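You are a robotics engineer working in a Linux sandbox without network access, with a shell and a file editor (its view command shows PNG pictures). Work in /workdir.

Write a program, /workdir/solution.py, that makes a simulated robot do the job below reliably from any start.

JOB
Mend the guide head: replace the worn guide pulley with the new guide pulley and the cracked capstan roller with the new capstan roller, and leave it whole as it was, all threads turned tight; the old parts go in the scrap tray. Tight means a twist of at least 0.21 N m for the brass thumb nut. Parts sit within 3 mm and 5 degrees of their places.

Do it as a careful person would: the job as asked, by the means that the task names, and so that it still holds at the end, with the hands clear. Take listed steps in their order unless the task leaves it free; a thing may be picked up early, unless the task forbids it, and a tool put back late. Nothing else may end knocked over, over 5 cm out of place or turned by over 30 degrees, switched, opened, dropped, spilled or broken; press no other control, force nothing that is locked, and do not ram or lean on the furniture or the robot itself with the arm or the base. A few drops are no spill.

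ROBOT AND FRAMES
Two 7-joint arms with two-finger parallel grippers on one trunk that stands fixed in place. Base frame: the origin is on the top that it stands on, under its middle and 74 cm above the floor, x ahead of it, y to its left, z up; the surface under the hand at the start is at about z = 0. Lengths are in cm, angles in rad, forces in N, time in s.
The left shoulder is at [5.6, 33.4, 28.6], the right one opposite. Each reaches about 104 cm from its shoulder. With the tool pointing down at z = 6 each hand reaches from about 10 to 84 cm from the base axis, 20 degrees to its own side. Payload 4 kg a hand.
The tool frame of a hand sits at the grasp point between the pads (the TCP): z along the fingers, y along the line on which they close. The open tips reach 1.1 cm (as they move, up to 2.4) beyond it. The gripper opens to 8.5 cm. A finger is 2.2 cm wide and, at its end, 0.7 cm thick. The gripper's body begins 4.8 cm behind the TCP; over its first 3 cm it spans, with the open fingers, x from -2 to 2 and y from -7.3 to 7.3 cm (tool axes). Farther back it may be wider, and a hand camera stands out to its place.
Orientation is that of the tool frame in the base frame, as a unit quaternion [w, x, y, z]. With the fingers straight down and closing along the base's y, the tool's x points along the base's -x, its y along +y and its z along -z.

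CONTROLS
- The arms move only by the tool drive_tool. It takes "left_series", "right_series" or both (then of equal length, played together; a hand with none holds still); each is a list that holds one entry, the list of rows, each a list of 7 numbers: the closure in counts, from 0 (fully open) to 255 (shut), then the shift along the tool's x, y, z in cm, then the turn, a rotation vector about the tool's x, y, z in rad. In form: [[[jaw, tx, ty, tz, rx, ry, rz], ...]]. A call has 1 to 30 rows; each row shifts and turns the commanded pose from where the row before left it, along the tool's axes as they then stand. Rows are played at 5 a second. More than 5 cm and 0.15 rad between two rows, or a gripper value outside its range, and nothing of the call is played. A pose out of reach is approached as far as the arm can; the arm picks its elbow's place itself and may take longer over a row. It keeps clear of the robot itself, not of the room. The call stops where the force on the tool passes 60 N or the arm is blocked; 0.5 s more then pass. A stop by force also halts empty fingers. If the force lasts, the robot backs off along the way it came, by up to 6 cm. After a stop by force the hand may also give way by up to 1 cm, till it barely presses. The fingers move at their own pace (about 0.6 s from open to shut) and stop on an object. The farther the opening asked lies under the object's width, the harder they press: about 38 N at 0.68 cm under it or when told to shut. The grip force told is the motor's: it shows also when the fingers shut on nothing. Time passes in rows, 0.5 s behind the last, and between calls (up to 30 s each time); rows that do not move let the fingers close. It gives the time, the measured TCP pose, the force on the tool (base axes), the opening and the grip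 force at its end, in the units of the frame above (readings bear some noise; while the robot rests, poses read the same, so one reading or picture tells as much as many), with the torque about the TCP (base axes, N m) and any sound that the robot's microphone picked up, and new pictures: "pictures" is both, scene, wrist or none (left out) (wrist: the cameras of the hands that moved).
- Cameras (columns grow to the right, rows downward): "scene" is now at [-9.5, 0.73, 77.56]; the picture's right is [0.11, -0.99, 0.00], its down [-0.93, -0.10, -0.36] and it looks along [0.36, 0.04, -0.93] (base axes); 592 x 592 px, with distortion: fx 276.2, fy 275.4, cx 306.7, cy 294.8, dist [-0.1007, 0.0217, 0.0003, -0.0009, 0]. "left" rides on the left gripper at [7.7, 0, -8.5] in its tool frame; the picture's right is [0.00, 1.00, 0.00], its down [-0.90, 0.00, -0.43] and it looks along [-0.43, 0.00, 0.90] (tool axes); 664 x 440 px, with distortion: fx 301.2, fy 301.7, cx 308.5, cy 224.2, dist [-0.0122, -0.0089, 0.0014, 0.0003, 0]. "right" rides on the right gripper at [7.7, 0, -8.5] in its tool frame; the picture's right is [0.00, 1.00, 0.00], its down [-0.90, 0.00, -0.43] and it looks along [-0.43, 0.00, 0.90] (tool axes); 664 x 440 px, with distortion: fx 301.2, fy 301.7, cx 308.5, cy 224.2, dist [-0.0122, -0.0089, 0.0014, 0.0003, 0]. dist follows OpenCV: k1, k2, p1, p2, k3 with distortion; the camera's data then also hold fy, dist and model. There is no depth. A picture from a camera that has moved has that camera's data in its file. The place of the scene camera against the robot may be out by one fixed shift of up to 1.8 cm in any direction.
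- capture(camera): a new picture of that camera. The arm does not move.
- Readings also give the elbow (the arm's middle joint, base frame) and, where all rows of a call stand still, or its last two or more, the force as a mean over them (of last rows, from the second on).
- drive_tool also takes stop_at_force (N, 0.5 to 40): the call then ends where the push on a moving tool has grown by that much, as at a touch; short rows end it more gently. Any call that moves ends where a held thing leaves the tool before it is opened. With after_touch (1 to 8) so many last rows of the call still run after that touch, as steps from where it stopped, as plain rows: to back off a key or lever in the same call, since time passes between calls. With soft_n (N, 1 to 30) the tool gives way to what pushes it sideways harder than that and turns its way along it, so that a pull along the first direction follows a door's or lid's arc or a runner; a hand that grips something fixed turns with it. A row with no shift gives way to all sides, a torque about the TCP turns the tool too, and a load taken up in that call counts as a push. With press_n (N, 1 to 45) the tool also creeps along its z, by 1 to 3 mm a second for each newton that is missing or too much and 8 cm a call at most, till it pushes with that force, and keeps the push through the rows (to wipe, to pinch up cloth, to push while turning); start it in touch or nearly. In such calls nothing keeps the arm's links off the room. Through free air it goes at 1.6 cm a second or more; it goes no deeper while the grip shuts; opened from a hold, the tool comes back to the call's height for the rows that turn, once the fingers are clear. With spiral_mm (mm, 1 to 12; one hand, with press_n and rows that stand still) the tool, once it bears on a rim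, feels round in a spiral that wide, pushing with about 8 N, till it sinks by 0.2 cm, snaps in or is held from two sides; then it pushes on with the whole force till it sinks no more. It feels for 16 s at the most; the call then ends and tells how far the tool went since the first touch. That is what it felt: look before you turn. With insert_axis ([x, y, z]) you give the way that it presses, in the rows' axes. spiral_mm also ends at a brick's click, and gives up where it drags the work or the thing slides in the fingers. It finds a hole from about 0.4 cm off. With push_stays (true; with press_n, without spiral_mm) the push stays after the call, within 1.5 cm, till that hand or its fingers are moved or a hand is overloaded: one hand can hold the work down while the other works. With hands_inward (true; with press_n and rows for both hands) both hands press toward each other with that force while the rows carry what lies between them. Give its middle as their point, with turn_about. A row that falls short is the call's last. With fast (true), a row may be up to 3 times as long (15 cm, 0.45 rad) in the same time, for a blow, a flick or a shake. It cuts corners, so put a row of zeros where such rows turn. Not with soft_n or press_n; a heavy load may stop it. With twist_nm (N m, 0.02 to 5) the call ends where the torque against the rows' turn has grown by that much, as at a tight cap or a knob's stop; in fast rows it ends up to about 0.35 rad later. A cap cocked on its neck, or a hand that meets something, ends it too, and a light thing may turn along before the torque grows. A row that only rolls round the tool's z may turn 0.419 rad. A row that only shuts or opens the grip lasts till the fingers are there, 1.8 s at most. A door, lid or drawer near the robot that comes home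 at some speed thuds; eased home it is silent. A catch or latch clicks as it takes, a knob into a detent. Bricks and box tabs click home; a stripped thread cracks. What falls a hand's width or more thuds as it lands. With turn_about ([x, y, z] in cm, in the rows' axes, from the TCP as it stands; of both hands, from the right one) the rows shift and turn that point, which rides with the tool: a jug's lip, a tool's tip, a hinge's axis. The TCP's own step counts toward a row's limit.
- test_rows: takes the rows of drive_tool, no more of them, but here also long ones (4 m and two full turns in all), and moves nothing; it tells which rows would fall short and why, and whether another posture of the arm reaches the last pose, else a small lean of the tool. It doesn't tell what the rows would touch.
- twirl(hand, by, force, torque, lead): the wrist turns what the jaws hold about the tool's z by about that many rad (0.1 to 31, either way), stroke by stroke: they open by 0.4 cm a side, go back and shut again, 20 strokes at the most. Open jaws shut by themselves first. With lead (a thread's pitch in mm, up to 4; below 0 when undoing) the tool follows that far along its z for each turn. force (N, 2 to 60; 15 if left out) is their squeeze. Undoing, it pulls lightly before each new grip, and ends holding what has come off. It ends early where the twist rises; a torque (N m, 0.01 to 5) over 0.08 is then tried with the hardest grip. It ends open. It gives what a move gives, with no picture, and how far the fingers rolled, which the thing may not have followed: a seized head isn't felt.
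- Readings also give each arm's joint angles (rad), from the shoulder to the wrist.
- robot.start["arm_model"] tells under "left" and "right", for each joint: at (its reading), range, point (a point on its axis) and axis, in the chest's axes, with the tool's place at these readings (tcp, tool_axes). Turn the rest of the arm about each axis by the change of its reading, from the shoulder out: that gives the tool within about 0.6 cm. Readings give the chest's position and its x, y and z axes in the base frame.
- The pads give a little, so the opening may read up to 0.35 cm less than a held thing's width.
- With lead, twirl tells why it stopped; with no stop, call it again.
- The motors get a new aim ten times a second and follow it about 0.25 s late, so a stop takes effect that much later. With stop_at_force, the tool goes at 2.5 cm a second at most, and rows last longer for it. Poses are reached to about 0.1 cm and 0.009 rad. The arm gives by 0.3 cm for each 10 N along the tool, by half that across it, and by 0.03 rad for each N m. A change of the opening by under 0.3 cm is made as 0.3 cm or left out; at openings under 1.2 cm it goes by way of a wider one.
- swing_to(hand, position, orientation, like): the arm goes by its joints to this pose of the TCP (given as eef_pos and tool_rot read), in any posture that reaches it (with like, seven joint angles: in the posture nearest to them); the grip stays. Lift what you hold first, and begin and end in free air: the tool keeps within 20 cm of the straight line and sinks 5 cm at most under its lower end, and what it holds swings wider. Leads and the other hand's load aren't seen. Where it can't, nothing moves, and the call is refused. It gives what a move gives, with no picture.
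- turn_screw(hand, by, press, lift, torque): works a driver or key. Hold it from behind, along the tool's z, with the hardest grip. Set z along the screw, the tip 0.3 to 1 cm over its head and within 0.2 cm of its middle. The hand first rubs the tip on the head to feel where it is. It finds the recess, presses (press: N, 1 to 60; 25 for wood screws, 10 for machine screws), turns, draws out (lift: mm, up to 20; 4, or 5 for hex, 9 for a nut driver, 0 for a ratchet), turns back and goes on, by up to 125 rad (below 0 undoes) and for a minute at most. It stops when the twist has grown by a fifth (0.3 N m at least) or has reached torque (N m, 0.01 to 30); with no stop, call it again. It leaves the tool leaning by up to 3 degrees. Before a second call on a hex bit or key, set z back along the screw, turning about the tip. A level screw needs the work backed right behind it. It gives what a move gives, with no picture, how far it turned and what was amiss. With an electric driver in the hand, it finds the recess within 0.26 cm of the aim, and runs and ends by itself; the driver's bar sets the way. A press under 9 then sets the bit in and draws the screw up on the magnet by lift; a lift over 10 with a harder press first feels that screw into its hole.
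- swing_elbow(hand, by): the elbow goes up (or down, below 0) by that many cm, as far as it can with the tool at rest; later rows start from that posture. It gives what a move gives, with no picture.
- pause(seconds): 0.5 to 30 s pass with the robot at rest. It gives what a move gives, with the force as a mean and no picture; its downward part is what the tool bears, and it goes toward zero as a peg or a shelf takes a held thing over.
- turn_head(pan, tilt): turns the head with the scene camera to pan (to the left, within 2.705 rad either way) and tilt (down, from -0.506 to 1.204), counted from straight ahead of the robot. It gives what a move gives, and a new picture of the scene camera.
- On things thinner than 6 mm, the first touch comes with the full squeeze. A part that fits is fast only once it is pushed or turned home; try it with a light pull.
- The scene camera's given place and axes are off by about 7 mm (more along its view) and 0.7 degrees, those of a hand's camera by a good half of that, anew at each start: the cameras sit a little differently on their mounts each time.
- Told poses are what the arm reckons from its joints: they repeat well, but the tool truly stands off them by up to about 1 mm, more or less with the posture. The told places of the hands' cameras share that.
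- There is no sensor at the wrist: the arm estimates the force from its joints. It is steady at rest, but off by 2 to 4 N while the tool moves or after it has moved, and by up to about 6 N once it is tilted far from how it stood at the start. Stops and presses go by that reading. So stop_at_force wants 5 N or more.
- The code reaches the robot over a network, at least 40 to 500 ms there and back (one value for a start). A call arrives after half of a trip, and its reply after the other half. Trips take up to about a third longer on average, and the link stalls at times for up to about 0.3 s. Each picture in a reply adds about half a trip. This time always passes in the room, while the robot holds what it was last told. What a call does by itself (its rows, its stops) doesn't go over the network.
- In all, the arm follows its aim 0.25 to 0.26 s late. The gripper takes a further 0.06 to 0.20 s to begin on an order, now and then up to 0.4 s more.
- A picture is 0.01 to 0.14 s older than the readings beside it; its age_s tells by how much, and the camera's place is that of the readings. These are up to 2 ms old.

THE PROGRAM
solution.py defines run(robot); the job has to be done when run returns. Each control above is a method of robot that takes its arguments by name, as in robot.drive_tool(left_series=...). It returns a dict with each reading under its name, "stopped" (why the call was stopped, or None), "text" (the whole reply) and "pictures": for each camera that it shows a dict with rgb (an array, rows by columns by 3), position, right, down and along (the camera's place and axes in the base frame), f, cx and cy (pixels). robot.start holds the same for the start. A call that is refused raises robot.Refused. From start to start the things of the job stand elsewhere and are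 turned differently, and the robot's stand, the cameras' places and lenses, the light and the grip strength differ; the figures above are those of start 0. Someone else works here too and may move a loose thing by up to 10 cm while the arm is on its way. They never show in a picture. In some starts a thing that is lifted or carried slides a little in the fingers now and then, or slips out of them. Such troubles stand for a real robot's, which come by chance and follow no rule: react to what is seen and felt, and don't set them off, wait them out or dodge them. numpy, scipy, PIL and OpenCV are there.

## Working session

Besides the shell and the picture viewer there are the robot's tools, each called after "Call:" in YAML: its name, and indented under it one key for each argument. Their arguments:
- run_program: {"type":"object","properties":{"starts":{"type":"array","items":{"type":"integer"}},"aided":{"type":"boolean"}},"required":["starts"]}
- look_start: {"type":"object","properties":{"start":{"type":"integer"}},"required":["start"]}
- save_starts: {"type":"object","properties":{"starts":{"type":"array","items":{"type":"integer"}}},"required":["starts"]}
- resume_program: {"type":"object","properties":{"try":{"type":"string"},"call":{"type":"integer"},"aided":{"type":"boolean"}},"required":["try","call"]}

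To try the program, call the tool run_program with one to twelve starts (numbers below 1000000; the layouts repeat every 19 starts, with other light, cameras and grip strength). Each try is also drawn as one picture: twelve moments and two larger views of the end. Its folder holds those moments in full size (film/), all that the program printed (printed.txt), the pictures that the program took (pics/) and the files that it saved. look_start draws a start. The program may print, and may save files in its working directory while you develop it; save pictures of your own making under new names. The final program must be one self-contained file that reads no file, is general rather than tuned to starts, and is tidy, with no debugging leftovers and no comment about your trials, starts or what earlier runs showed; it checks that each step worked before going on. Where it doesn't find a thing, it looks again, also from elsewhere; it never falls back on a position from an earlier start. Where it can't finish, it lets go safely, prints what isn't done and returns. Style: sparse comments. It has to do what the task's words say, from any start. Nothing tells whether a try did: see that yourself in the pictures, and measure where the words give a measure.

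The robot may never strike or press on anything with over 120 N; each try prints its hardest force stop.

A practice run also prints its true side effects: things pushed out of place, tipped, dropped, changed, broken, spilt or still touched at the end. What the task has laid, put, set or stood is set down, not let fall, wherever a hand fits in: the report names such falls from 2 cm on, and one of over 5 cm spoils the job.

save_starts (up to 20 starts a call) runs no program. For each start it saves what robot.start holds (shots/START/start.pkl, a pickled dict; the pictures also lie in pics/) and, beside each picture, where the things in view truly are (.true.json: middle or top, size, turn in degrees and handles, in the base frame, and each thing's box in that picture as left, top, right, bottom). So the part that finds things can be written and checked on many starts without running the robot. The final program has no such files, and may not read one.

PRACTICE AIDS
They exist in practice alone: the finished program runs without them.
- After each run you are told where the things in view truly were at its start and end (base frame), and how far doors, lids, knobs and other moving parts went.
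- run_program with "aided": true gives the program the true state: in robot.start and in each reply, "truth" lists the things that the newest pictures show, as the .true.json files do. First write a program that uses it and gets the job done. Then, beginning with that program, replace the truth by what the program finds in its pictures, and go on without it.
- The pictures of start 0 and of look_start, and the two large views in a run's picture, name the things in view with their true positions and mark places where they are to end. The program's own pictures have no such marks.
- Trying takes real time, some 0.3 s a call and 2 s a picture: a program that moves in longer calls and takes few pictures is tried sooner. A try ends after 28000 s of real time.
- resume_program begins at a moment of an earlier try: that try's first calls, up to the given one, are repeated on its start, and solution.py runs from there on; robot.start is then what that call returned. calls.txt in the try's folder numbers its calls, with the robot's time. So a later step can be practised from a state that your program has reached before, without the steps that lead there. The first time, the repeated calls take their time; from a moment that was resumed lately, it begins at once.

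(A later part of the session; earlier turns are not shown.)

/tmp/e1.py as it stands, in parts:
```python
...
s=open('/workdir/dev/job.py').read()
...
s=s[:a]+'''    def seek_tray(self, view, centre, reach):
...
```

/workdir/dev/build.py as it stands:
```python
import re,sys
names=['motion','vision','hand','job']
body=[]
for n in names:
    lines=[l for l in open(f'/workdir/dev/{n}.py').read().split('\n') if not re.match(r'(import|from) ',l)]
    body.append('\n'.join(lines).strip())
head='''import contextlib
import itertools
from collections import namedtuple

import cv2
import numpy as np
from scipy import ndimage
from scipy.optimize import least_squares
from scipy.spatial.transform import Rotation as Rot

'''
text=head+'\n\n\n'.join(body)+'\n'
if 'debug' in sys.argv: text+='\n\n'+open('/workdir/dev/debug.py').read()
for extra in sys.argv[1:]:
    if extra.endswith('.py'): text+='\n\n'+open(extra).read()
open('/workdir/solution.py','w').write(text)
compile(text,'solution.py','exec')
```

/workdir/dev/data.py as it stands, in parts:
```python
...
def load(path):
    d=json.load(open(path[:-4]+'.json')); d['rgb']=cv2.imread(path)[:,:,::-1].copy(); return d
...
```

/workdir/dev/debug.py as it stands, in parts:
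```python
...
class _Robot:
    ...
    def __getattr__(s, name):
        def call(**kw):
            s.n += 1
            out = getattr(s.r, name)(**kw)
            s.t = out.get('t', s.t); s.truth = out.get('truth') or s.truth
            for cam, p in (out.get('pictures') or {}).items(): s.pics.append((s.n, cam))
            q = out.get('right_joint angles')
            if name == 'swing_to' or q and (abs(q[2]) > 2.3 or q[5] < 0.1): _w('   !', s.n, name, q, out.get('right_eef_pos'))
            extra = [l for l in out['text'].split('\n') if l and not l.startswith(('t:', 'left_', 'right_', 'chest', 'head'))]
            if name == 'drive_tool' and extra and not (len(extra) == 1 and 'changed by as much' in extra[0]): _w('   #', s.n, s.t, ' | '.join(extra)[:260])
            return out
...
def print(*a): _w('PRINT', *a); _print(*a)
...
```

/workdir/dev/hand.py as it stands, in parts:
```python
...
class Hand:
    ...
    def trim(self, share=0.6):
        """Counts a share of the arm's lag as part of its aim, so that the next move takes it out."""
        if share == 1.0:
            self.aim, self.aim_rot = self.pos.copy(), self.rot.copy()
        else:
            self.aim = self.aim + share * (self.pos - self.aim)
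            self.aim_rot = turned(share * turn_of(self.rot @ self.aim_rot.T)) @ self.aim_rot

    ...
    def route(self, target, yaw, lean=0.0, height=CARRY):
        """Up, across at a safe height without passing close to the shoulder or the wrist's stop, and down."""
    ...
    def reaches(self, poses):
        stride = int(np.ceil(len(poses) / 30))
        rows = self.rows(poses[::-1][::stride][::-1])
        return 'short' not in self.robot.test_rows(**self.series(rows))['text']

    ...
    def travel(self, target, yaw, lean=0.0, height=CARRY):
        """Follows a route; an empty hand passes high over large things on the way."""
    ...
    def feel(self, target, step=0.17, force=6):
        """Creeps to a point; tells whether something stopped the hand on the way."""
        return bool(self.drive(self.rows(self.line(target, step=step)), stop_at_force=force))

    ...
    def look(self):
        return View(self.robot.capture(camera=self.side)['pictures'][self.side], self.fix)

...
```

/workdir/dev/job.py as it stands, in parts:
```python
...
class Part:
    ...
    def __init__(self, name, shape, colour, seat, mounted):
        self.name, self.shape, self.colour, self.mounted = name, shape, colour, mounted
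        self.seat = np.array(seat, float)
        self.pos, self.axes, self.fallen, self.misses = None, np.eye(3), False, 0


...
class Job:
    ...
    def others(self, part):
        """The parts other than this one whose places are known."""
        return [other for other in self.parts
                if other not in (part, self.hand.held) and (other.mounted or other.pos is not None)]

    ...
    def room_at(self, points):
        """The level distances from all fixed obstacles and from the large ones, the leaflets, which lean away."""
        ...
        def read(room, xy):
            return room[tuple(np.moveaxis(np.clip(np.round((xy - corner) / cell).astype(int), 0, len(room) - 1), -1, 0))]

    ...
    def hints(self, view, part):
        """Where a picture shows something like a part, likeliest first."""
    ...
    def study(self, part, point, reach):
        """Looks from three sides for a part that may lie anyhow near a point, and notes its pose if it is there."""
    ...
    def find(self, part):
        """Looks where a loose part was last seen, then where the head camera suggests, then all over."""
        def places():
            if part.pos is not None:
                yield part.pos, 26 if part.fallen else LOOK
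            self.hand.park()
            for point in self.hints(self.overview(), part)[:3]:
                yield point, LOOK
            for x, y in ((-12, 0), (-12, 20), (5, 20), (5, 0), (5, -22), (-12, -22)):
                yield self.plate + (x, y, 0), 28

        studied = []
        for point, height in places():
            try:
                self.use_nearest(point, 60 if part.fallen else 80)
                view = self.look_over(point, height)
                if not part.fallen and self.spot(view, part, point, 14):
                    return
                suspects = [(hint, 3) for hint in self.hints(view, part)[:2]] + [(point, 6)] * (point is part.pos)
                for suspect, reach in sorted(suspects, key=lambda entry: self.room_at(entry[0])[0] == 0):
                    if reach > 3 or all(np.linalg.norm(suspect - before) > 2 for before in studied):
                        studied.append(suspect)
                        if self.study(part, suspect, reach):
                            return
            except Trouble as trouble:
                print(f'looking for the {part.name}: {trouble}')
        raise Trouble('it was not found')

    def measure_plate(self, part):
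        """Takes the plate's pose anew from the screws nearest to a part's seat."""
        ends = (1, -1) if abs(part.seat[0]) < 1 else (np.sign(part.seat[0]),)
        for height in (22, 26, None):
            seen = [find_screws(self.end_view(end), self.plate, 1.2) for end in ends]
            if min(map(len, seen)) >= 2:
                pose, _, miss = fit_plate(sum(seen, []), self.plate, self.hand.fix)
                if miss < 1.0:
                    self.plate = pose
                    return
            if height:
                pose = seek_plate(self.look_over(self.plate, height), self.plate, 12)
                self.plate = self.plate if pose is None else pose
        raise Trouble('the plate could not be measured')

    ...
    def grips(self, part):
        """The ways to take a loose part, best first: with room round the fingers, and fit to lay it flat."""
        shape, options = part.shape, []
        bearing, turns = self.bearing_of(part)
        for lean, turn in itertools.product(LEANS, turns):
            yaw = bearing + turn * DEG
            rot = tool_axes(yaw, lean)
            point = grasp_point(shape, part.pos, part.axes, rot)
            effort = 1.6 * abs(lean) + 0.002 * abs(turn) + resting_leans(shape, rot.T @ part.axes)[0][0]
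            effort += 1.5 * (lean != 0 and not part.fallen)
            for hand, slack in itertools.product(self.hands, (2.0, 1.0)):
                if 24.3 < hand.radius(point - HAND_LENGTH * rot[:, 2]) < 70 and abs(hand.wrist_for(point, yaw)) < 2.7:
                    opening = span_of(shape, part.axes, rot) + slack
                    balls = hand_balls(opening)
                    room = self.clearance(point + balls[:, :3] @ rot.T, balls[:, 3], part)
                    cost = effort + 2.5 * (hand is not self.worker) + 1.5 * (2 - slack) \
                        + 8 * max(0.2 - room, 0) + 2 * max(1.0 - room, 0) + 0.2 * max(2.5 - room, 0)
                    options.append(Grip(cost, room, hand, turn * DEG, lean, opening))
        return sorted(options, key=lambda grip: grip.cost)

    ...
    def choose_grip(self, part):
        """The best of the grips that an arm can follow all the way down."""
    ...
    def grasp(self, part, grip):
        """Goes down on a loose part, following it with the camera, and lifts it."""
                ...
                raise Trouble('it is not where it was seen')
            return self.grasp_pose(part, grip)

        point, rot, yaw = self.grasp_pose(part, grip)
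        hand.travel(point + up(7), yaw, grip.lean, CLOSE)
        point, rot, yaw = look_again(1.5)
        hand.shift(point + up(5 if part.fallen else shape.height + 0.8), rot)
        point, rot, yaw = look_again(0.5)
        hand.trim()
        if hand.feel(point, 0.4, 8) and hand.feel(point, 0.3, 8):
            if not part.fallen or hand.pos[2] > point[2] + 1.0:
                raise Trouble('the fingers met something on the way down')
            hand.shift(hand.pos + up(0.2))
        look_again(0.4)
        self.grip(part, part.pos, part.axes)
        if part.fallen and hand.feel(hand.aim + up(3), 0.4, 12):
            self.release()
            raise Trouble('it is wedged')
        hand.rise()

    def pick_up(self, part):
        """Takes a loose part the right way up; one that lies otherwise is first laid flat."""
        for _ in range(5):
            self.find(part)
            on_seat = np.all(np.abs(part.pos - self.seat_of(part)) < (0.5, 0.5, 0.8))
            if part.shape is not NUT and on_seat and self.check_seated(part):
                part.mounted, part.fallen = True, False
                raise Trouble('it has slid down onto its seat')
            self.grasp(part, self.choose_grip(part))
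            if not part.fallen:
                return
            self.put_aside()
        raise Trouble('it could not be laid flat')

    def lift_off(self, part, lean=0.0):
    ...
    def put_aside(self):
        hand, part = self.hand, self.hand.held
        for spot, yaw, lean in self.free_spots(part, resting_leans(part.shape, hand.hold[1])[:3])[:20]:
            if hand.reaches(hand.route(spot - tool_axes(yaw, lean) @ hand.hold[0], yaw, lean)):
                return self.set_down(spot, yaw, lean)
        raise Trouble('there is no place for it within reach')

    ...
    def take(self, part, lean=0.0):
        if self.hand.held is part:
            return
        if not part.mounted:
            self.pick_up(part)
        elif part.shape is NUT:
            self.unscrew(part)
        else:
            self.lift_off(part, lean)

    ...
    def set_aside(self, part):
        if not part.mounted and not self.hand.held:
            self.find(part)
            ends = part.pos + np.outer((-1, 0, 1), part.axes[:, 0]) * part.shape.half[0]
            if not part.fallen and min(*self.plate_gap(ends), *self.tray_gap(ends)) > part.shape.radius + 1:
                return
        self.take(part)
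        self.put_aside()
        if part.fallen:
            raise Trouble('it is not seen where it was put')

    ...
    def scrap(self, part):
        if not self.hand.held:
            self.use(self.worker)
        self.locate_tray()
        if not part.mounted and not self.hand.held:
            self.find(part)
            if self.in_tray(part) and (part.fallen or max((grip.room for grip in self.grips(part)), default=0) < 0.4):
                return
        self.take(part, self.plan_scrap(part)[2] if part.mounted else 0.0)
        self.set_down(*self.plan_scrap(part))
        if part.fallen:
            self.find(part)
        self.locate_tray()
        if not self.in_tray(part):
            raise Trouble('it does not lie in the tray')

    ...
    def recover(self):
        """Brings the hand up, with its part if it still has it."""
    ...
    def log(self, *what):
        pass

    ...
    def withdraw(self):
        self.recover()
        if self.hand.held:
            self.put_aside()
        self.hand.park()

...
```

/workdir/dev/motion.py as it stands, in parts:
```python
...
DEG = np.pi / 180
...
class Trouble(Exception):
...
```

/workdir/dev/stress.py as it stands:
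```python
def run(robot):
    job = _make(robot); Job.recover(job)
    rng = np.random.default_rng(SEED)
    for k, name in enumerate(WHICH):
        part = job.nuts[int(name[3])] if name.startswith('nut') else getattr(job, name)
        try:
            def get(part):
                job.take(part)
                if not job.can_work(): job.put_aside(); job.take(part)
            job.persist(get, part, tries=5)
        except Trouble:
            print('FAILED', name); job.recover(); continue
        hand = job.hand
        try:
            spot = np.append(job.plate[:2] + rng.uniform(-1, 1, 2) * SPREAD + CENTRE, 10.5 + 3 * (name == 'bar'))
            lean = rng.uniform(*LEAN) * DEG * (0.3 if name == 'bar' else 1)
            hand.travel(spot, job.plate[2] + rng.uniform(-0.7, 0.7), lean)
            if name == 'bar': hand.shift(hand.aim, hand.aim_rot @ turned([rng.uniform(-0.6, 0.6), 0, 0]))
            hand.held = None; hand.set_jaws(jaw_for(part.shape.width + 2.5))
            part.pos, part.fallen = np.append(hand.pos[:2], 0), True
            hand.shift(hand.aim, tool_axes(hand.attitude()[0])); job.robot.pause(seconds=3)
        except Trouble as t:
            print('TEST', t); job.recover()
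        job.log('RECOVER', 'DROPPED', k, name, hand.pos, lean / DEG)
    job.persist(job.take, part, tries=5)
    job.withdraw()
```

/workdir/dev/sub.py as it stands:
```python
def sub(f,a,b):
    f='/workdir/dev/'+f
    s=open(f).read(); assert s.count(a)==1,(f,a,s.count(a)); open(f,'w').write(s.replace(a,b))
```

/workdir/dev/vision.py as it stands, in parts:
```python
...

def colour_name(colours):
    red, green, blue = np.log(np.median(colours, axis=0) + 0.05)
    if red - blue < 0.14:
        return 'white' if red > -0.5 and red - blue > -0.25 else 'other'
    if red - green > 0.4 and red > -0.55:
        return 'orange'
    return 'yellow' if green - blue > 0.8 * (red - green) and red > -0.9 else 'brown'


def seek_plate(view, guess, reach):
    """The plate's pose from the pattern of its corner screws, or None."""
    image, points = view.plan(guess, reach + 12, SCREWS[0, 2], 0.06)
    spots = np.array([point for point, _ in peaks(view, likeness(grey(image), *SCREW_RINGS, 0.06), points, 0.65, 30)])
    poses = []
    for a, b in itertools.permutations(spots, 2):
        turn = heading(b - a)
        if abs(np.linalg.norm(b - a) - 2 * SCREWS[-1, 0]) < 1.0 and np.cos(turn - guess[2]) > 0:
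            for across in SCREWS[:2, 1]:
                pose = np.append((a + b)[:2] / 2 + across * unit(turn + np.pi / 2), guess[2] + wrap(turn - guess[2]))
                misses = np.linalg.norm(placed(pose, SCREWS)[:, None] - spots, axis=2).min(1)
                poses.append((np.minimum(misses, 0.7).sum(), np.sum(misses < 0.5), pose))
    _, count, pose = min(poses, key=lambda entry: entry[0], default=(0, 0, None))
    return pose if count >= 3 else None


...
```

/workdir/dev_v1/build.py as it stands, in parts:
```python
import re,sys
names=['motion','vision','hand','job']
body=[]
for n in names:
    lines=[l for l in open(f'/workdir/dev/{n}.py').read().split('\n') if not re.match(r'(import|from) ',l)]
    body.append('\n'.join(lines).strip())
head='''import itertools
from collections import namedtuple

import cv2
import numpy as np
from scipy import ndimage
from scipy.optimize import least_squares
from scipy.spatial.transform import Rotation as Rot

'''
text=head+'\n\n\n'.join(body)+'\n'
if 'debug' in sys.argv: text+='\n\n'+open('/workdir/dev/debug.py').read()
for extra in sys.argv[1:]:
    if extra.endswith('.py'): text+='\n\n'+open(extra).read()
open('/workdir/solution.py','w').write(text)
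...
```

View /tmp/m.png

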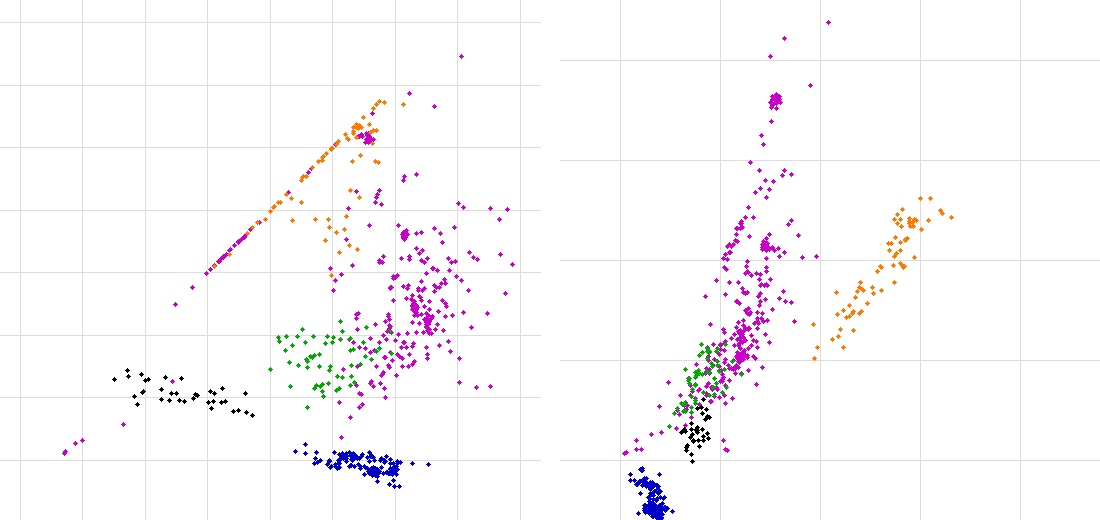

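```bash
cd /workdir; cat >> dev/sub.py <<'E'
def between(f,a,b,new):
    f='/workdir/dev/'+f; s=open(f).read(); i=s.index(a); j=s.index(b,i); open(f,'w').write(s[:i]+new+s[j:])
E
cat > /tmp/e.py <<'E'
import sys; sys.path.insert(0,'/workdir/dev')
from sub import *
between('vision.py','def colour_name(','def seek_plate(','''def colour_name(colours):
    """Goes by the differences between the channels, which glare hardly changes."""
    red, green, blue = np.median(colours, axis=0)
    if red - blue < 0.12:
        return 'white' if red > 0.55 and red - blue > -0.3 else 'other'
    if green - blue < 0.2 * (red - green) - 0.05:
        return 'other'
    if red - green > max(0.3, 0.8 * (green - blue)):
        return 'orange'
    return 'yellow' if red > 0.97 or green - blue > 1.15 * (red - green) else 'brown'


''')
between('job.py','                suspects = [(hint, 3)','            except Trouble as trouble:\n                print(f\'looking','''                hints = self.hints(view, part)
                suspects = [(hint, 3) for hint in hints if np.linalg.norm(hint[:2] - point[:2]) < 9][:2]
                suspects += [(point, 6)] * (point is part.pos) + [(hint, 3) for hint in hints[:2]]
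                for suspect, reach in sorted(suspects, key=lambda entry: self.room_at(entry[0])[0] == 0):
                    if reach > 3 or all(np.linalg.norm(suspect - before) > 2 for before in studied):
                        studied.append(suspect)
                        if self.study(part, suspect, reach):
                            return
''')
sub('job.py','''        """Takes a loose part the right way up; one that lies otherwise is first laid flat."""
        for _ in range(5):
            self.find(part)
''','''        """Takes a part that has just been found, the right way up; one that lies otherwise is first laid flat."""
        for _ in range(5):
''')
sub('job.py','''            self.put_aside()
        raise Trouble('it could not be laid flat')''','''            self.put_aside()
            self.find(part)
        raise Trouble('it could not be laid flat')''')
sub('job.py','''        if not part.mounted:
            self.pick_up(part)
''','''        if not part.mounted:
            self.find(part)
            self.pick_up(part)
''')
sub('job.py','''> part.shape.radius + 1:
                return
''','''> part.shape.radius + 1:
                return
            self.pick_up(part)
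''')
sub('job.py','''default=0) < 0.4):
                return
''','''default=0) < 0.4):
                return
            self.pick_up(part)
''')
sub('debug.py',"('t:', 'left_', 'right_', 'chest', 'head')","('t:', 'left_', 'right_', 'chest', 'head', 'left joints', 'right joints')")
sub('debug.py',"(abs(q[2]) > 2.3 or q[5] < 0.1)","q[5] < 0.1")
E
python3 /tmp/e.py; cat > /tmp/a.py <<'E'
from data import *
from vision import *
import collections
for k,v in pickle.load(open('/tmp/col.pkl','rb')).items(): print(k,collections.Counter(colour_name(np.array([x[:3]],float)) for x in v))
E
dev/py /tmp/a.py; for s in 39 44 46 48 49; do grep -E "STEP (scrap the worn|refit)" runs/025_start$s/log.txt | tr '\n' ' '; echo $s; done
cat > /tmp/ex.py <<'E'
RESUME=('025_start49', 130); SEED=3; WHICH=['nut0','nut1']*4; SPREAD=np.array([6,8]); CENTRE=np.array([-4,-12]); LEAN=(-30,50)
E
python3 dev/build.py debug /tmp/ex.py dev/stress.py
```

```text
brass thumb nut Counter({'yellow': 229, 'orange': 84, 'other': 7, 'brown': 1, 'white': 1})
worn guide pulley Counter({'yellow': 57, 'orange': 1})
guide pulley Counter({'white': 203})
cracked capstan roller Counter({'brown': 35})
capstan roller Counter({'orange': 71})
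[130 327s] STEP scrap the worn guide pulley [296 565s] STEP refit the bridge bar 39
[141 338s] STEP scrap the worn guide pulley [287 544s] STEP refit the bridge bar 44
[132 344s] STEP scrap the worn guide pulley [264 547s] STEP refit the bridge bar 46
[143 356s] STEP scrap the worn guide pulley [253 520s] STEP refit the bridge bar 48
[130 309s] STEP scrap the worn guide pulley [234 446s] STEP refit the bridge bar 49
```

```bash
cd /workdir; python3 - <<'E'
import sys; sys.path.insert(0,'/workdir/dev')
from sub import *
sub('vision.py',"max(0.3, 0.8 * (green - blue))","max(0.27 + 0.17 * blue, 0.8 * (green - blue))")
E
dev/py /tmp/a.py; python3 dev/build.py debug /tmp/ex.py dev/stress.py
```

```text
brass thumb nut Counter({'yellow': 311, 'other': 7, 'orange': 2, 'brown': 1, 'white': 1})
worn guide pulley Counter({'yellow': 58})
guide pulley Counter({'white': 203})
cracked capstan roller Counter({'brown': 35})
capstan roller Counter({'orange': 71})
```

Call:
resume_program:
  try: "025_start49"
  call: 130
  aided: true

```text
start 49: the program ran to its end; ended at 1003 s after 398 calls; force stops 0; side effects: none; picture: runs/027_start49/film.png
truly, at the start (base frame, cm): guide pulley middle [30.5, 10.8, 2.3], turned -90.0 degrees; capstan roller middle [20.6, -5.0, 1.1], turned 113.0 degrees; guide pulley middle [42.5, -7.1, 1.1], turned 138.0 degrees; bridge bar middle [30.5, 5.0, 4.1], turned -90.0 degrees; brass thumb nut middle [30.5, 15.0, 5.3], turned -90.0 degrees; brass thumb nut middle [30.5, -5.0, 5.3], turned -90.0 degrees; worn guide pulley middle [30.5, -0.8, 2.3], turned -90.0 degrees; cracked capstan roller middle [30.5, 5.0, 2.3], turned -90.0 degrees; scrap tray top [31.0, 29.0, 0.4], turned -90.0 degrees; leaflet middle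 [59.4, 4.1, 13.3], turned -87.0 degrees; guide head plate middle [30.5, 5.0, 2.7], turned -90.0 degrees; clamp knob middle [34.0, 51.5, 1.0], turned 0.0 degrees; leaflet middle [56.9, 75.0, 13.3], turned -90.0 degrees; brass collar middle [34.0, 60.5, 0.6], turned 0.0 degrees; scrap tray middle [31.0, 29.0, 1.8], turned -90.0 degrees; unpolished connector middle [24.0, 47.1, 3.6], turned -90.0 degrees
truly, at the end (base frame, cm): guide pulley middle [30.6, 10.5, 2.3], turned -90.0 degrees; capstan roller middle [18.9, -5.1, 1.1], turned 122.0 degrees; guide pulley middle [42.5, -7.1, 1.1], turned 138.0 degrees; bridge bar middle [41.0, 10.6, 0.5], turned -91.0 degrees; brass thumb nut middle [18.4, 6.0, 0.8], turned 73.0 degrees; brass thumb nut middle [35.8, -6.0, 1.2], turned -7.0 degrees; worn guide pulley middle [30.5, -1.1, 2.3], turned -90.0 degrees; cracked capstan roller middle [30.5, 4.7, 2.3], turned -90.0 degrees; scrap tray top [31.0, 29.0, 0.4], turned -90.0 degrees; unpolished connector middle [24.0, 59.9, 3.6], turned -90.0 degrees; unpolished connector middle [24.0, 56.7, 3.6], turned -90.0 degrees; unpolished connector middle [24.0, 53.5, 3.6], turned -90.0 degrees; unpolished connector middle [24.0, 50.3, 3.6], turned -90.0 degrees; brass collar middle [34.0, 60.5, 0.6], turned 0.0 degrees; unpolished connector middle [24.0, 47.1, 3.6], turned -90.0 degrees; clamp knob middle [34.0, 51.5, 1.0], turned 0.0 degrees
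TEST the arm fell short
get brass thumb nut: it slipped out of the fingers
TEST the arm fell short
get brass thumb nut: the fingers met something on the way down
get brass thumb nut: the fingers met something on the way down
get brass thumb nut: the fingers met something on the way down
get brass thumb nut: the fingers met something on the way down
```

```bash
cd /workdir; cat > dev/L <<'E'
#!/bin/sh
grep -v -E "undo|spin|tray \[|spot .* True from z [0-9]\.|plate \[|pull " /workdir/runs/$1/log.txt | sed 's/brass thumb nut/nut/; s/  */ /g' | cut -c1-${2:-170}
E
chmod +x dev/L; dev/L 027_start49 | head -100
```

```text
[133 313s] spot nut True from z 19.97 [ 34.86 -13.04 0. ] q 1.00 err [-0.04 -0.04 -0.05] tilt 0 yaw -13.0
[134 313s] grip right turn 0.00 lean 0.00 open 4.70 room 4.26 cost 0.00
 # 143 322.30 right hand out of reach, approached as far as the arm can: row 5 (row 5: joint 4 at its end (1 is at the shoulder); short by 0.8 cm and 0.035 rad)
PRINT TEST the arm fell short
[143 322s] RECOVER
 ! 145 drive_tool [0.171, 0.487, -0.728, 2.379, -0.115, 0.087, 0.967] [24.93, -1.94, 10.48]
[145 324s] RECOVER DROPPED 0 nut0 [24.93 -1.94 10.48] 34.10
[147 328s] spot nut True from z 20.01 [16.94 15.28 0. ] q 1.00 err [-0.06 -0.02 -0.05] tilt 0 yaw -8.0
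[148 328s] grip right turn 0.00 lean 0.00 open 4.70 room 5.05 cost 0.00
 # 149 329.70 heard: thud
[160 344s] RECOVER DROPPED 1 nut1 [21.62 -8.44 10.51] 8.32
[162 347s] spot nut True from z 19.94 [ 21.46 -12.35 0. ] q 0.00 err [ 0.36 0.25 -0.05] tilt 180 yaw 97.0
[163 347s] grip right turn 0.00 lean 0.00 open 4.70 room 2.18 cost 0.06
 # 173 359.00 heard: thud
[175 363s] RECOVER DROPPED 2 nut0 [ 29.34 -13.58 10.53] 1.30
[186 379s] study nut [21.64 -8.48 0. ] 6 False q 0.34 err [-7.56 4.72 -0.65] tilt 90 yaw -165.0
[200 431s] study nut [25.37 9.84 0. ] 3 True q 0.87 [25.38 9.84 1.31] [ 0.46 -0. -0.89] fallen True err [-0.02 -0.06 0.01] tilt 152 yaw 138.0
[201 431s] grip right turn 0.00 lean -35.00 open 4.70 room 0.41 cost 10.73
[208 456s] set_down [16.97 10.59 0. ] 269.55 lean -7.37 []
 # 209 461.60 heard: thud | stopped in row 14 (right hand): the held thing left the tool; the commanded pose is now the measured one
PRINT get nut: it slipped out of the fingers
[209 462s] RECOVER
[221 478s] study nut [17.89 12.59 0. ] 3 True q 0.90 [17.92 12.56 0.75] [ 0. -0. 1.] fallen False err [ 0.02 -0.04 -0.05] tilt 0 yaw -33.0
[222 478s] grip right turn 0.00 lean 0.00 open 4.70 room 4.13 cost 0.00
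[234 499s] RECOVER DROPPED 3 nut1 [25.72 -6.1 10.54] 29.03
[245 514s] study nut [ 29.13 -13.16 0. ] 3 True q 0.88 [ 29.15 -13.27 1.41] [-0.25 0.97 -0.01] fallen True err [-0.05 -0.07 0.01] tilt 90 yaw -165.0
[246 514s] grip right turn 180.00 lean -25.00 open 4.70 room 1.62 cost 2.78
[253 531s] set_down [ 33.47 -16.41 0. ] 269.55 lean 60.00 []
 ! 261 swing_to [0.469, 0.332, -0.063, 1.222, 0.023, 1.59, 1.986] [45.22, -10.91, 38.02]
[272 571s] study nut [ 33.35 -16.16 0. ] 3 True q 0.89 [ 33.32 -16.18 0.75] [0. 0. 1.] fallen False err [-0.08 0.02 -0.05] tilt 0 yaw -100.0
[273 571s] grip right turn 0.00 lean 0.00 open 4.70 room 4.14 cost 0.00
 ! 282 drive_tool [0.122, 0.438, -0.855, 2.531, -1.086, -0.176, 1.529] [24.53, -5.66, 10.47]
 # 282 588.50 right hand out of reach, approached as far as the arm can: row 6 (row 6: joint 4 at its end (1 is at the shoulder); short by 0.9 cm and 0.035 rad)
PRINT TEST the arm fell short
[282 588s] RECOVER
 ! 283 drive_tool [0.126, 0.435, -0.852, 2.531, -1.087, -0.173, 1.531] [24.49, -5.64, 10.55]
 ! 284 drive_tool [0.435, 0.44, -0.63, 2.402, -1.339, -0.127, 1.679] [25.04, -0.07, 10.4]
[284 591s] RECOVER DROPPED 4 nut0 [25.04 -0.07 10.4 ] 25.70
[295 610s] study nut [23.68 -5.09 0. ] 3 True q 0.69 [23.44 -5.19 0.75] [0. 0. 1.] fallen False err [-0.06 -0.09 -0.05] tilt 0 yaw -56.0
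[296 610s] grip right turn 60.00 lean 0.00 open 4.70 room -0.01 cost 4.32
 # 297 626.20 heard: thud
PRINT get nut: the fingers met something on the way down
[302 630s] RECOVER
[305 634s] spot nut True from z 19.97 [23.46 -5.14 0. ] q 1.00 err [-0.04 -0.04 -0.05] tilt 0 yaw -56.0
[306 634s] grip right turn 60.00 lean 0.00 open 4.70 room -0.03 cost 4.52
PRINT get nut: the fingers met something on the way down
[312 640s] RECOVER
[315 643s] spot nut True from z 20.03 [23.46 -5.17 0. ] q 1.00 err [-0.04 -0.07 -0.05] tilt 0 yaw -56.0
[316 643s] grip right turn 60.00 lean 0.00 open 4.70 room -0.03 cost 4.57
PRINT get nut: the fingers met something on the way down
[322 650s] RECOVER
[325 653s] spot nut True from z 19.97 [23.47 -5.18 0. ] q 1.00 err [-0.03 -0.08 -0.05] tilt 0 yaw -56.0
[326 653s] grip right turn 60.00 lean 0.00 open 4.70 room -0.04 cost 4.65
PRINT get nut: the fingers met something on the way down
[332 660s] RECOVER
[335 663s] spot nut True from z 19.99 [23.49 -5.16 0. ] q 1.00 err [-0.01 -0.06 -0.05] tilt 0 yaw -56.0
[336 663s] grip right turn 60.00 lean -15.00 open 4.70 room 0.16 cost 4.81
[345 671s] set_down [18.47 6.09 0. ] 239.55 lean -15.03 []
[347 676s] inspect True [0.23 0.02 3.19] was [0.21 0. 3.19] tilt [-14.7 -0.65] q 1.00 w 2.75 err [ 0.03 -0.04 -0.01] tilt 1 yaw -145.0
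[353 686s] spot nut True from z 11.96 [18.43 6.09 0. ] q 1.00 err [-0.07 -0.11 -0.05] tilt 0 yaw -146.0
[355 688s] spot nut True from z 19.92 [18.45 6.12 0. ] q 1.00 err [-0.05 -0.08 -0.05] tilt 0 yaw -146.0
[356 688s] grip right turn 0.00 lean 0.00 open 4.70 room 2.40 cost 0.02
[368 704s] RECOVER DROPPED 5 nut1 [20.48 0.14 10.5 ] -6.13
[370 707s] spot nut True from z 19.92 [23.62 -3.1 0. ] q 0.00 err [ 0.02 -0.1 -0.05] tilt 0 yaw 46.0
[371 707s] grip right turn -75.00 lean 0.00 open 4.70 room 0.00 cost 4.24
[383 726s] RECOVER DROPPED 6 nut0 [31.18 -6.04 10.5 ] 7.70
[394 742s] study nut [23.8 -8.04 0. ] 3 True q 0.93 [23.99 -8.47 0.76] [-0.01 0.01 -1. ] fallen True err [-0.01 -0.07 -0.04] tilt 180 yaw 143.0
[398 742s] grip right turn -90.00 lean -35.00 open 4.70 room 0.28 cost 7.71
[406 763s] set_down [ 30.47 -14.91 0. ] 299.55 lean 55.23 []
[423 796s] study nut [ 31.14 -13.7 0. ] 3 True q 0.89 [ 31.23 -13.81 1.41] [-0.49 0.87 0.01] fallen True err [ 0.03 -0.11 0.01] tilt 90 yaw -151.0
[424 796s] grip right turn 180.00 lean -25.00 open 4.70 room 1.76 cost 2.68
[431 812s] set_down [ 33.47 -16.41 0. ] 269.55 lean 60.00 []
 ! 439 swing_to [0.475, 0.328, -0.049, 1.229, 0.012, 1.585, 1.991] [45.18, -10.99, 37.99]
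[450 853s] study nut [ 33.33 -16.39 0. ] 3 True q 0.94 [ 33.31 -16.43 0.75] [0. 0. 1.] fallen False err [-0.09 -0.03 -0.05] tilt 0 yaw 174.0
[451 853s] grip right turn 0.00 lean 0.00 open 4.70 room 4.22 cost 0.00
[463 877s] RECOVER DROPPED 7 nut1 [20.83 -4.07 10.45] -0.06
[474 892s] study nut [20.64 -4.3 0. ] 3 False q 0.36 err [-0.26 -0.3 -2.25] tilt 0 yaw 133.0
[483 906s] study nut [20.85 -4.08 0. ] 6 True q 0.79 [20.88 -4.04 2.8 ] [ 0.01 -0.01 1. ] fallen True err [-0.02 -0.04 -0.2 ] tilt 0 yaw 133.0
[484 906s] grip right turn 0.00 lean 0.00 open 4.70 room 0.23 cost 2.04
[491 937s] set_down [18.47 6.09 0. ] 239.55 lean -0.55 []
[508 967s] study nut [18.48 6.05 0. ] 3 True q 0.88 [18.43 6.04 0.75] [0. 0. 1.] fallen False err [-0.07 -0.06 -0.05] tilt 0 yaw 103.0
[509 967s] grip right turn 0.00 lean 0.00 open 4.70 room 2.40 cost 0.02
[517 981s] RECOVER
[518 981s] set_down [18.47 6.09 0. ] 239.55 lean 0.00 []
[520 985s] inspect True [-0.02 0.01 2.63] was [-0.05 0. 2.63] tilt [-0.61 -0.03] q 1.00 w 2.68 err [-0.01 -0.04 -0. ] tilt 0 yaw 73.0
[526 994s] spot nut True from z 11.99 [18.42 5.98 0. ] q 1.00 err [ 0.02 -0.02 -0.05] tilt 0 yaw 73.0
```

```bash
cd /workdir; cat > /tmp/e.py <<'E'
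import sys; sys.path.insert(0,'/workdir/dev')
from sub import *
sub('job.py',"self.pos, self.axes, self.fallen, self.misses = None, np.eye(3), False, 0","self.pos, self.axes, self.fallen = None, np.eye(3), False\n        self.misses, self.failed_grips = 0, []")
sub('job.py',"            effort += 1.5 * (lean != 0 and not part.fallen)\n","            effort += 1.5 * (lean != 0 and not part.fallen)\n            effort += sum(2.0 for before in part.failed_grips if abs(before[:, 1] @ rot[:, 1]) > 0.9\n                          and before[:, 2] @ rot[:, 2] > 0.98)\n")
sub('job.py','''        hand.trim()
        if hand.feel(point, 0.4, 8) and hand.feel(point, 0.3, 8):
            if not part.fallen''','''        hand.trim()
        part.failed_grips.append(rot)
        if hand.feel(point, 0.4, 8) and hand.feel(point, 0.3, 8):
            if not part.fallen''')
sub('job.py','''            raise Trouble('it is wedged')
''','''            raise Trouble('it is wedged')
        part.failed_grips = []
''')
sub('job.py','''            self.grasp(part, self.choose_grip(part))
''','''            self.note_neighbours(part)
            self.grasp(part, self.choose_grip(part))
''')
sub('job.py','''    def measure_plate(''','''    def note_neighbours(self, part):
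        near = [other for other in self.others(part) if not (other.mounted or other.fallen)
                and np.linalg.norm(other.pos - part.pos) < 12 + other.shape.half[0] + part.shape.half[0]]
        view = self.hand.look() if near else None
        for other in near:
            self.spot(view, other, other.pos, 8)

    def measure_plate(''')
sub('stress.py','''            spot = np.append(job.plate[:2] + rng.uniform(-1, 1, 2) * SPREAD + CENTRE, 10.5 + 3 * (name == 'bar'))
            lean = rng.uniform(*LEAN) * DEG * (0.3 if name == 'bar' else 1)
            hand.travel(spot, job.plate[2] + rng.uniform(-0.7, 0.7), lean)
''','''            for _ in range(20):
                spot = np.append(job.plate[:2] + rng.uniform(-1, 1, 2) * SPREAD + CENTRE, 10 + 2 * (name == 'bar'))
                lean = rng.uniform(*LEAN) * DEG * (0.3 if name == 'bar' else 1); yaw = job.plate[2] + rng.uniform(-0.7, 0.7)
                if hand.reaches(hand.route(spot, yaw, lean)): break
            hand.travel(spot, yaw, lean)
''')
sub('stress.py',"print('TEST', t); job.recover()","print('TEST', t); job.withdraw()")
E
python3 /tmp/e.py
cat > /tmp/ex.py <<'E'
RESUME=('025_start46', 132); SEED=5; WHICH=['pulley','bar','capstan']*3; SPREAD=np.array([7,10]); CENTRE=np.array([0,2]); LEAN=(-30,40)
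E
python3 dev/build.py debug /tmp/ex.py dev/stress.py
```

```text
(no output)
```

Call:
resume_program:
  try: "025_start46"
  call: 132
  aided: true

```text
start 46: the program ran to its end; ended at 2139 s after 822 calls; force stops 0; side effects: none; picture: runs/028_start46/film.png
truly, at the start (base frame, cm): guide pulley middle [30.5, 10.8, 2.3], turned -90.0 degrees; capstan roller middle [17.3, -5.4, 1.1], turned -15.0 degrees; guide pulley middle [28.2, -21.8, 1.1], turned 12.0 degrees; bridge bar middle [30.5, 5.0, 4.1], turned -90.0 degrees; brass thumb nut middle [30.5, 15.0, 5.3], turned -90.0 degrees; brass thumb nut middle [30.5, -5.0, 5.3], turned -90.0 degrees; worn guide pulley middle [30.5, -0.8, 2.3], turned -90.0 degrees; cracked capstan roller middle [30.5, 5.0, 2.3], turned -90.0 degrees; scrap tray top [31.0, 29.0, 0.4], turned -90.0 degrees; leaflet middle [56.6, -2.5, 13.3], turned -83.0 degrees; guide head plate middle [30.5, 5.0, 2.7], turned -90.0 degrees; clamp knob middle [34.0, 51.5, 1.0], turned 0.0 degrees; scrap tray middle [31.0, 29.0, 1.8], turned -90.0 degrees; unpolished connector middle [24.0, 47.1, 3.6], turned -90.0 degrees; unpolished connector middle [24.0, 50.3, 3.6], turned -90.0 degrees; leaflet middle [56.9, 75.0, 13.3], turned -90.0 degrees
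truly, at the end (base frame, cm): guide pulley middle [30.2, 10.7, 2.3], turned -89.0 degrees; capstan roller middle [17.0, 6.3, 1.1], turned -128.0 degrees; guide pulley middle [43.7, 5.0, 2.3], turned -157.0 degrees; bridge bar middle [26.2, 15.8, 1.3], turned 31.0 degrees; brass thumb nut middle [16.9, 15.5, 0.8], turned -12.0 degrees; brass thumb nut middle [35.0, -13.0, 0.8], turned -13.0 degrees; worn guide pulley middle [30.4, -0.9, 2.3], turned -90.0 degrees; cracked capstan roller middle [30.3, 4.9, 2.3], turned -91.0 degrees; scrap tray top [30.3, 30.0, 0.4], turned -88.0 degrees; unpolished connector middle [24.0, 59.9, 3.6], turned -90.0 degrees; unpolished connector middle [24.0, 56.7, 3.6], turned -90.0 degrees; unpolished connector middle [24.0, 53.5, 3.6], turned -90.0 degrees; unpolished connector middle [24.0, 50.3, 3.6], turned -90.0 degrees; brass collar middle [34.0, 60.5, 0.6], turned 0.0 degrees; unpolished connector middle [24.0, 47.1, 3.6], turned -90.0 degrees; clamp knob middle [34.0, 51.5, 1.0], turned 0.0 degrees
get new guide pulley: it is not where it was seen
looking for the new guide pulley: the arm fell short
looking for the new guide pulley: it cannot be seen from two sides
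looking for the new guide pulley: the arm fell short
get bridge bar: the fingers met something on the way down
looking for the bridge bar: the arm fell short
get bridge bar: the fingers met something on the way down
get bridge bar: the fingers met something on the way down
get bridge bar: the fingers met something on the way down
looking for the new capstan roller: the arm fell short
get new capstan roller: it was not found
looking for the new capstan roller: the arm fell short
get new capstan roller: it was not found
looking for the new capstan roller: the arm fell short
get new capstan roller: it was not found
looking for the new capstan roller: the arm fell short
get new capstan roller: it was not found
looking for the new capstan roller: the arm fell short
get new capstan roller: it was not found
FAILED capstan
get new guide pulley: the fingers met something on the way down
get new guide pulley: the fingers met something on the way down
```

```bash
cd /workdir; dev/L 028_start46 | grep -v -E "^ !" | head -120
```

```text
[135 349s] spot new guide pulley True from z 19.97 [ 28.2 -21.83 0. ] q 0.36 err [ 0. -0.03 0. ] tilt 0 yaw 12.0
[136 349s] spot nut True from z 19.97 [ 34.99 -12.99 0. ] q 1.00 err [-0.01 0.01 -0.05] tilt 0 yaw -13.0
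[137 349s] grip right turn 0.00 lean 0.00 open 6.72 room 6.76 cost 0.00
[139 353s] spot new guide pulley False from z 9.37 [ 28.2 -21.83 0. ]
PRINT get new guide pulley: it is not where it was seen
[139 353s] RECOVER
[142 357s] spot new guide pulley True from z 19.97 [ 22.55 -28.37 0. ] q 0.00 err [-0.05 0.03 0. ] tilt 0 yaw 12.0
[143 357s] grip right turn -45.00 lean -15.00 open 6.72 room 7.31 cost 2.32
[152 369s] set_down [ 34.87 -23.54 0. ] 270.42 lean -15.00 [array([ 38.87, -38.27])]
[154 374s] inspect True [ 0.31 -0.03 2.67] was [0.33 0. 2.67] tilt [-14.72 -0.26] q 1.00 w 4.75 err [ 0.05 0.01 -0.01] tilt 0 yaw 57.0
[160 384s] spot new guide pulley True from z 12.15 [ 34.81 -23.49 0. ] q 1.00 err [0.01 0.01 0. ] tilt 0 yaw 57.0
[162 386s] spot new guide pulley True from z 20.06 [ 34.77 -23.5 0. ] q 1.00 err [-0.03 0. 0. ] tilt 0 yaw 57.0
[163 386s] spot nut True from z 20.06 [ 34.98 -12.99 0. ] q 1.00 err [-0.02 0.01 -0.05] tilt 0 yaw -13.0
[164 386s] grip right turn 0.00 lean 0.00 open 6.72 room 7.00 cost 0.00
[177 408s] RECOVER DROPPED 0 pulley [34.61 13.08 9.94] 6.07
[179 411s] spot bridge bar True from z 20.08 [18.38 9.53 0. ] q 1.00 err [-0.02 0.03 0. ] tilt 0 yaw -119.0
[180 411s] spot nut True from z 20.08 [16.94 15.6 0. ] q 1.00 err [ 0.04 0.1 -0.05] tilt 0 yaw -12.0
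[180 411s] spot new capstan roller True from z 20.08 [17.31 -5.34 0. ] q 1.00 err [0.01 0.06 0. ] tilt 0 yaw -15.0
[181 411s] grip right turn 0.00 lean 0.00 open 4.40 room 2.30 cost 0.04
[195 432s] RECOVER DROPPED 1 bar [24.11 4.63 12.05] -0.42
[197 434s] spot new capstan roller True from z 20.01 [17.31 -5.35 0. ] q 0.91 err [0.01 0.05 0. ] tilt 0 yaw -15.0
[198 434s] grip right turn -60.00 lean 0.00 open 7.12 room 2.35 cost 0.15
[211 455s] RECOVER DROPPED 2 capstan [37.3 10.08 9.95] -13.58
[222 474s] study new guide pulley [34.74 13.09 0. ] 6 False q 0.40 err [ 4.44 2.29 -1.2 ] tilt 0 yaw -89.0
[231 504s] study new guide pulley [20.74 -7.39 0. ] 3 False q 0.15 err [ -9.56 -18.19 -1.2 ] tilt 0 yaw -89.0
[240 519s] study new guide pulley [10.53 -2.17 0. ] 3 False q 0.19 err [-19.77 -12.97 -1.2 ] tilt 0 yaw -89.0
 # 255 563.20 left hand out of reach, approached as far as the arm can: row 30 (row 30: joint 7 at its end (1 is at the shoulder); short by 1.2 cm and 0.052 rad)
 # 256 564.70 left hand out of reach, approached as far as the arm can: row 1 (row 1: joint 7 at its end (1 is at the shoulder); short by 2.8 cm and 0.122 rad)
PRINT looking for the new guide pulley: the arm fell short
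PRINT looking for the new guide pulley: it cannot be seen from two sides
 # 265 591.20 right hand out of reach, approached as far as the arm can: row 5 (row 5: the arm would meet the robot's body; short by 0.8 cm and 0.07 rad)
 # 266 592.20 right hand out of reach, approached as far as the arm can: row 1 (row 1: the arm would meet the robot's body; short by 0.6 cm and 0.122 rad)
PRINT looking for the new guide pulley: the arm fell short
 # 268 594.10 right hand out of reach, approached as far as the arm can: row 1 (row 1: the arm would meet the robot's body; short by 2.5 cm and 0.0 rad)
 # 269 595.10 right hand out of reach, approached as far as the arm can: row 1 (row 1: the arm would meet the robot's body; short by 2.6 cm and 0.0 rad)
[281 620s] study new guide pulley [41.17 15.43 0. ] 3 True q 0.88 [40.98 15.59 1.1 ] [ 0. -0. 1.] fallen False err [-0.02 -0.01 0. ] tilt 0 yaw 14.0
[282 620s] grip right turn 105.00 lean 0.00 open 6.72 room 1.20 cost 0.47
[297 655s] RECOVER DROPPED 3 pulley [37.18 14.83 10.05] 29.10
[308 673s] study bridge bar [24.15 4.74 0. ] 6 False q 0 err [-15.85 -18.06 0. ] tilt 180 yaw -108.0
[322 700s] study bridge bar [40. 22.77 0. ] 3 True q 0.83 [40.07 22.76 0.5 ] [0. 0. 1.] fallen False err [ 0.07 -0.04 0. ] tilt 180 yaw -108.0
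[326 700s] grip left turn 180.00 lean 60.00 open 3.40 room 0.40 cost 10.41
PRINT get bridge bar: the fingers met something on the way down
[333 716s] RECOVER
 # 338 731.80 right hand out of reach, approached as far as the arm can: row 1 (row 1: joint 1 at its end (1 is at the shoulder); short by 1.7 cm and 0.105 rad)
PRINT looking for the bridge bar: the arm fell short
 # 340 733.90 right hand out of reach, approached as far as the arm can: row 2 (row 2: joint 1 at its end (1 is at the shoulder); short by 2.5 cm and 0.0 rad)
[347 757s] spot bridge bar True from z 20.22 [39.98 22.81 0. ] q 0.92 err [-0.02 0.01 0. ] tilt 180 yaw -108.0
[348 757s] grip right turn 180.00 lean 60.00 open 3.40 room 0.40 cost 9.91
PRINT get bridge bar: the fingers met something on the way down
[354 766s] RECOVER
[360 781s] spot bridge bar True from z 19.99 [40.01 22.76 0. ] q 0.92 err [0.01 0.06 0. ] tilt 180 yaw -108.0
[361 781s] grip right turn 180.00 lean 45.00 open 4.40 room -0.16 cost 9.84
PRINT get bridge bar: the fingers met something on the way down
[367 791s] RECOVER
[373 804s] spot bridge bar True from z 19.97 [40.03 22.79 0. ] q 0.93 err [-0.07 0.09 0. ] tilt 180 yaw -108.0
[374 804s] grip right turn 180.00 lean 60.00 open 3.40 room 0.40 cost 11.91
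PRINT get bridge bar: the fingers met something on the way down
[380 814s] RECOVER
[386 830s] spot bridge bar True from z 20.05 [40.13 22.72 0. ] q 1.00 err [-0.07 0.02 0. ] tilt 180 yaw -108.0
[387 830s] grip right turn 180.00 lean 45.00 open 4.40 room -0.08 cost 10.96
[396 842s] set_down [18.51 -2.6 0. ] 300.50 lean 44.91 [array([ 38.87, -38.27])]
[398 846s] inspect True [-0.26 0.02 3.39] was [-0.32 -0. 3.28] tilt [40.44 -0.03] q 0.97 w 2.39 err [-0.02 0.02 -0.04] tilt 180 yaw -60.0
[404 857s] spot bridge bar True from z 17.00 [18.52 -2.64 0. ] q 0.93 err [-0.08 0.06 0. ] tilt 180 yaw -60.0
[406 860s] spot bridge bar True from z 19.98 [18.58 -2.65 0. ] q 1.00 err [-0.02 0.05 0. ] tilt 180 yaw -60.0
[407 860s] spot nut True from z 19.98 [ 34.94 -12.9 0. ] q 1.00 err [-0.06 0.1 -0.05] tilt 0 yaw -13.0
[407 860s] spot nut False from z 19.98 [16.94 15.6 0. ]
[408 860s] grip right turn 0.00 lean 0.00 open 4.40 room 3.90 cost 0.00
[422 889s] RECOVER DROPPED 4 bar [30.44 10.5 12.06] -7.72
[433 907s] study new capstan roller [37.41 9.97 0. ] 6 False q 0.33 err [ 1.31 4.47 -0.5 ] tilt 13 yaw 56.0
[450 976s] study new capstan roller [36.95 26.13 0. ] 3 False q 0.20 err [ 0.85 20.63 -0.5 ] tilt 13 yaw 56.0
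 # 453 998.90 right hand out of reach, approached as far as the arm can: row 1 (row 1: the arm would meet the other arm; short by 2.0 cm and 0.0 rad)
PRINT looking for the new capstan roller: the arm fell short
PRINT get new capstan roller: it was not found
[467 1032s] RECOVER
[479 1053s] study new capstan roller [37.41 9.97 0. ] 6 False q 0.43 err [ 1.31 4.47 -0.5 ] tilt 13 yaw 56.0
 # 485 1092.80 right hand out of reach, approached as far as the arm can: row 7 (row 7: the arm would meet the other arm; short by 1.4 cm and 0.0 rad)
PRINT looking for the new capstan roller: the arm fell short
PRINT get new capstan roller: it was not found
[499 1127s] RECOVER
[511 1147s] study new capstan roller [37.41 9.97 0. ] 6 False q 0.40 err [ 1.31 4.47 -0.5 ] tilt 13 yaw 56.0
 # 518 1189.50 right hand out of reach, approached as far as the arm can: row 7 (row 7: the arm would meet the other arm; short by 1.4 cm and 0.0 rad)
PRINT looking for the new capstan roller: the arm fell short
PRINT get new capstan roller: it was not found
[532 1223s] RECOVER
[544 1244s] study new capstan roller [37.41 9.97 0. ] 6 False q 0.41 err [ 1.31 4.47 -0.5 ] tilt 13 yaw 56.0
 # 551 1286.50 right hand out of reach, approached as far as the arm can: row 7 (row 7: the arm would meet the other arm; short by 1.6 cm and 0.0 rad)
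PRINT looking for the new capstan roller: the arm fell short
PRINT get new capstan roller: it was not found
[565 1320s] RECOVER
[577 1340s] study new capstan roller [37.41 9.97 0. ] 6 False q 0.44 err [ 1.31 4.47 -0.5 ] tilt 13 yaw 56.0
 # 583 1380.00 right hand out of reach, approached as far as the arm can: row 7 (row 7: the arm would meet the other arm; short by 1.6 cm and 0.0 rad)
PRINT looking for the new capstan roller: the arm fell short
PRINT get new capstan roller: it was not found
PRINT FAILED capstan
[597 1414s] RECOVER
[609 1435s] study new guide pulley [37.14 14.82 0. ] 6 True q 0.66 [34.75 18.86 1.58] [0.16 0.14 0.98] fallen True err [-0.05 0.06 -0.02] tilt 14 yaw -107.0
[610 1435s] grip right turn 180.00 lean 30.00 open 6.72 room 0.81 cost 2.80
PRINT get new guide pulley: the fingers met something on the way down
[614 1469s] RECOVER
[627 1491s] study new guide pulley [34.43 19.19 0. ] 3 True q 0.93 [34.6 19.08 1.52] [0.01 0.18 0.98] fallen True err [-0. 0.08 0.02] tilt 10 yaw -108.0
[628 1491s] grip right turn -15.00 lean 0.00 open 6.72 room 2.10 cost 0.42
PRINT get new guide pulley: the fingers met something on the way down
[632 1510s] RECOVER
[645 1531s] study new guide pulley [34.55 19.16 0. ] 3 True q 0.85 [34.61 19.07 1.49] [0. 0.17 0.99] fallen True err [ 0.01 0.07 -0.01] tilt 10 yaw -108.0
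[646 1531s] grip right turn 0.00 lean -15.00 open 6.72 room 1.34 cost 0.77
[654 1557s] set_down [17.01 7.9 0. ] 270.50 lean -5.19 [array([ 38.87, -38.27])]
[671 1592s] study new guide pulley [16.92 7.87 0. ] 3 True q 0.93 [16.93 7.91 1.1 ] [ 0. -0. 1.] fallen False err [-0.07 0.11 0. ] tilt 0 yaw -109.0
[672 1592s] spot nut True from z 12.49 [16.89 15.59 0. ] q 0.70 err [-0.01 0.09 -0.05] tilt 0 yaw -12.0
[673 1592s] grip right turn 0.00 lean 0.00 open 6.72 room 3.93 cost 0.00
[686 1618s] RECOVER DROPPED 6 pulley [35.81 -1.79 9.93] 17.54
[697 1635s] study bridge bar [36.54 9.94 0. ] 3 True q 0.95 [36.1 11.37 3.29] [-0.93 0.36 0.01] fallen True err [ 0. 0.07 -0.21] tilt 90 yaw 69.0
[698 1635s] spot nut True from z 30.01 [17.08 15.43 0. ] q 0.93 err [ 0.18 -0.07 -0.05] tilt 0 yaw -12.0
[699 1635s] grip right turn 180.00 lean 0.00 open 3.00 room 0.35 cost 2.33
[706 1652s] set_down [18.51 -1.1 0. ] 270.50 lean 12.02 [array([ 38.87, -38.27])]
[724 1687s] study bridge bar [17.33 -1.6 0. ] 3 True q 1.00 [17.32 -1.31 1.24] [-0.99 -0.15 0. ] fallen True err [ 0.02 -0.01 0.04] tilt 90 yaw 99.0
[725 1687s] spot nut False from z 30.01 [ 34.94 -12.9 0. ]
[725 1687s] spot nut True from z 30.01 [17.01 15.51 0. ] q 0.87 err [ 0.11 0.01 -0.05] tilt 0 yaw -12.0
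[726 1687s] grip right turn 0.00 lean 0.00 open 3.00 room 2.81 cost 0.00
[733 1702s] set_down [18.51 -5.6 0. ] 270.50 lean 0.01 [array([ 38.87, -38.27])]
[751 1740s] study bridge bar [19.7 -5.5 0. ] 3 True q 0.98 [19.68 -5.57 0.5 ] [0. 0. 1.] fallen False err [-0.02 0.03 0. ] tilt 180 yaw -89.0
```

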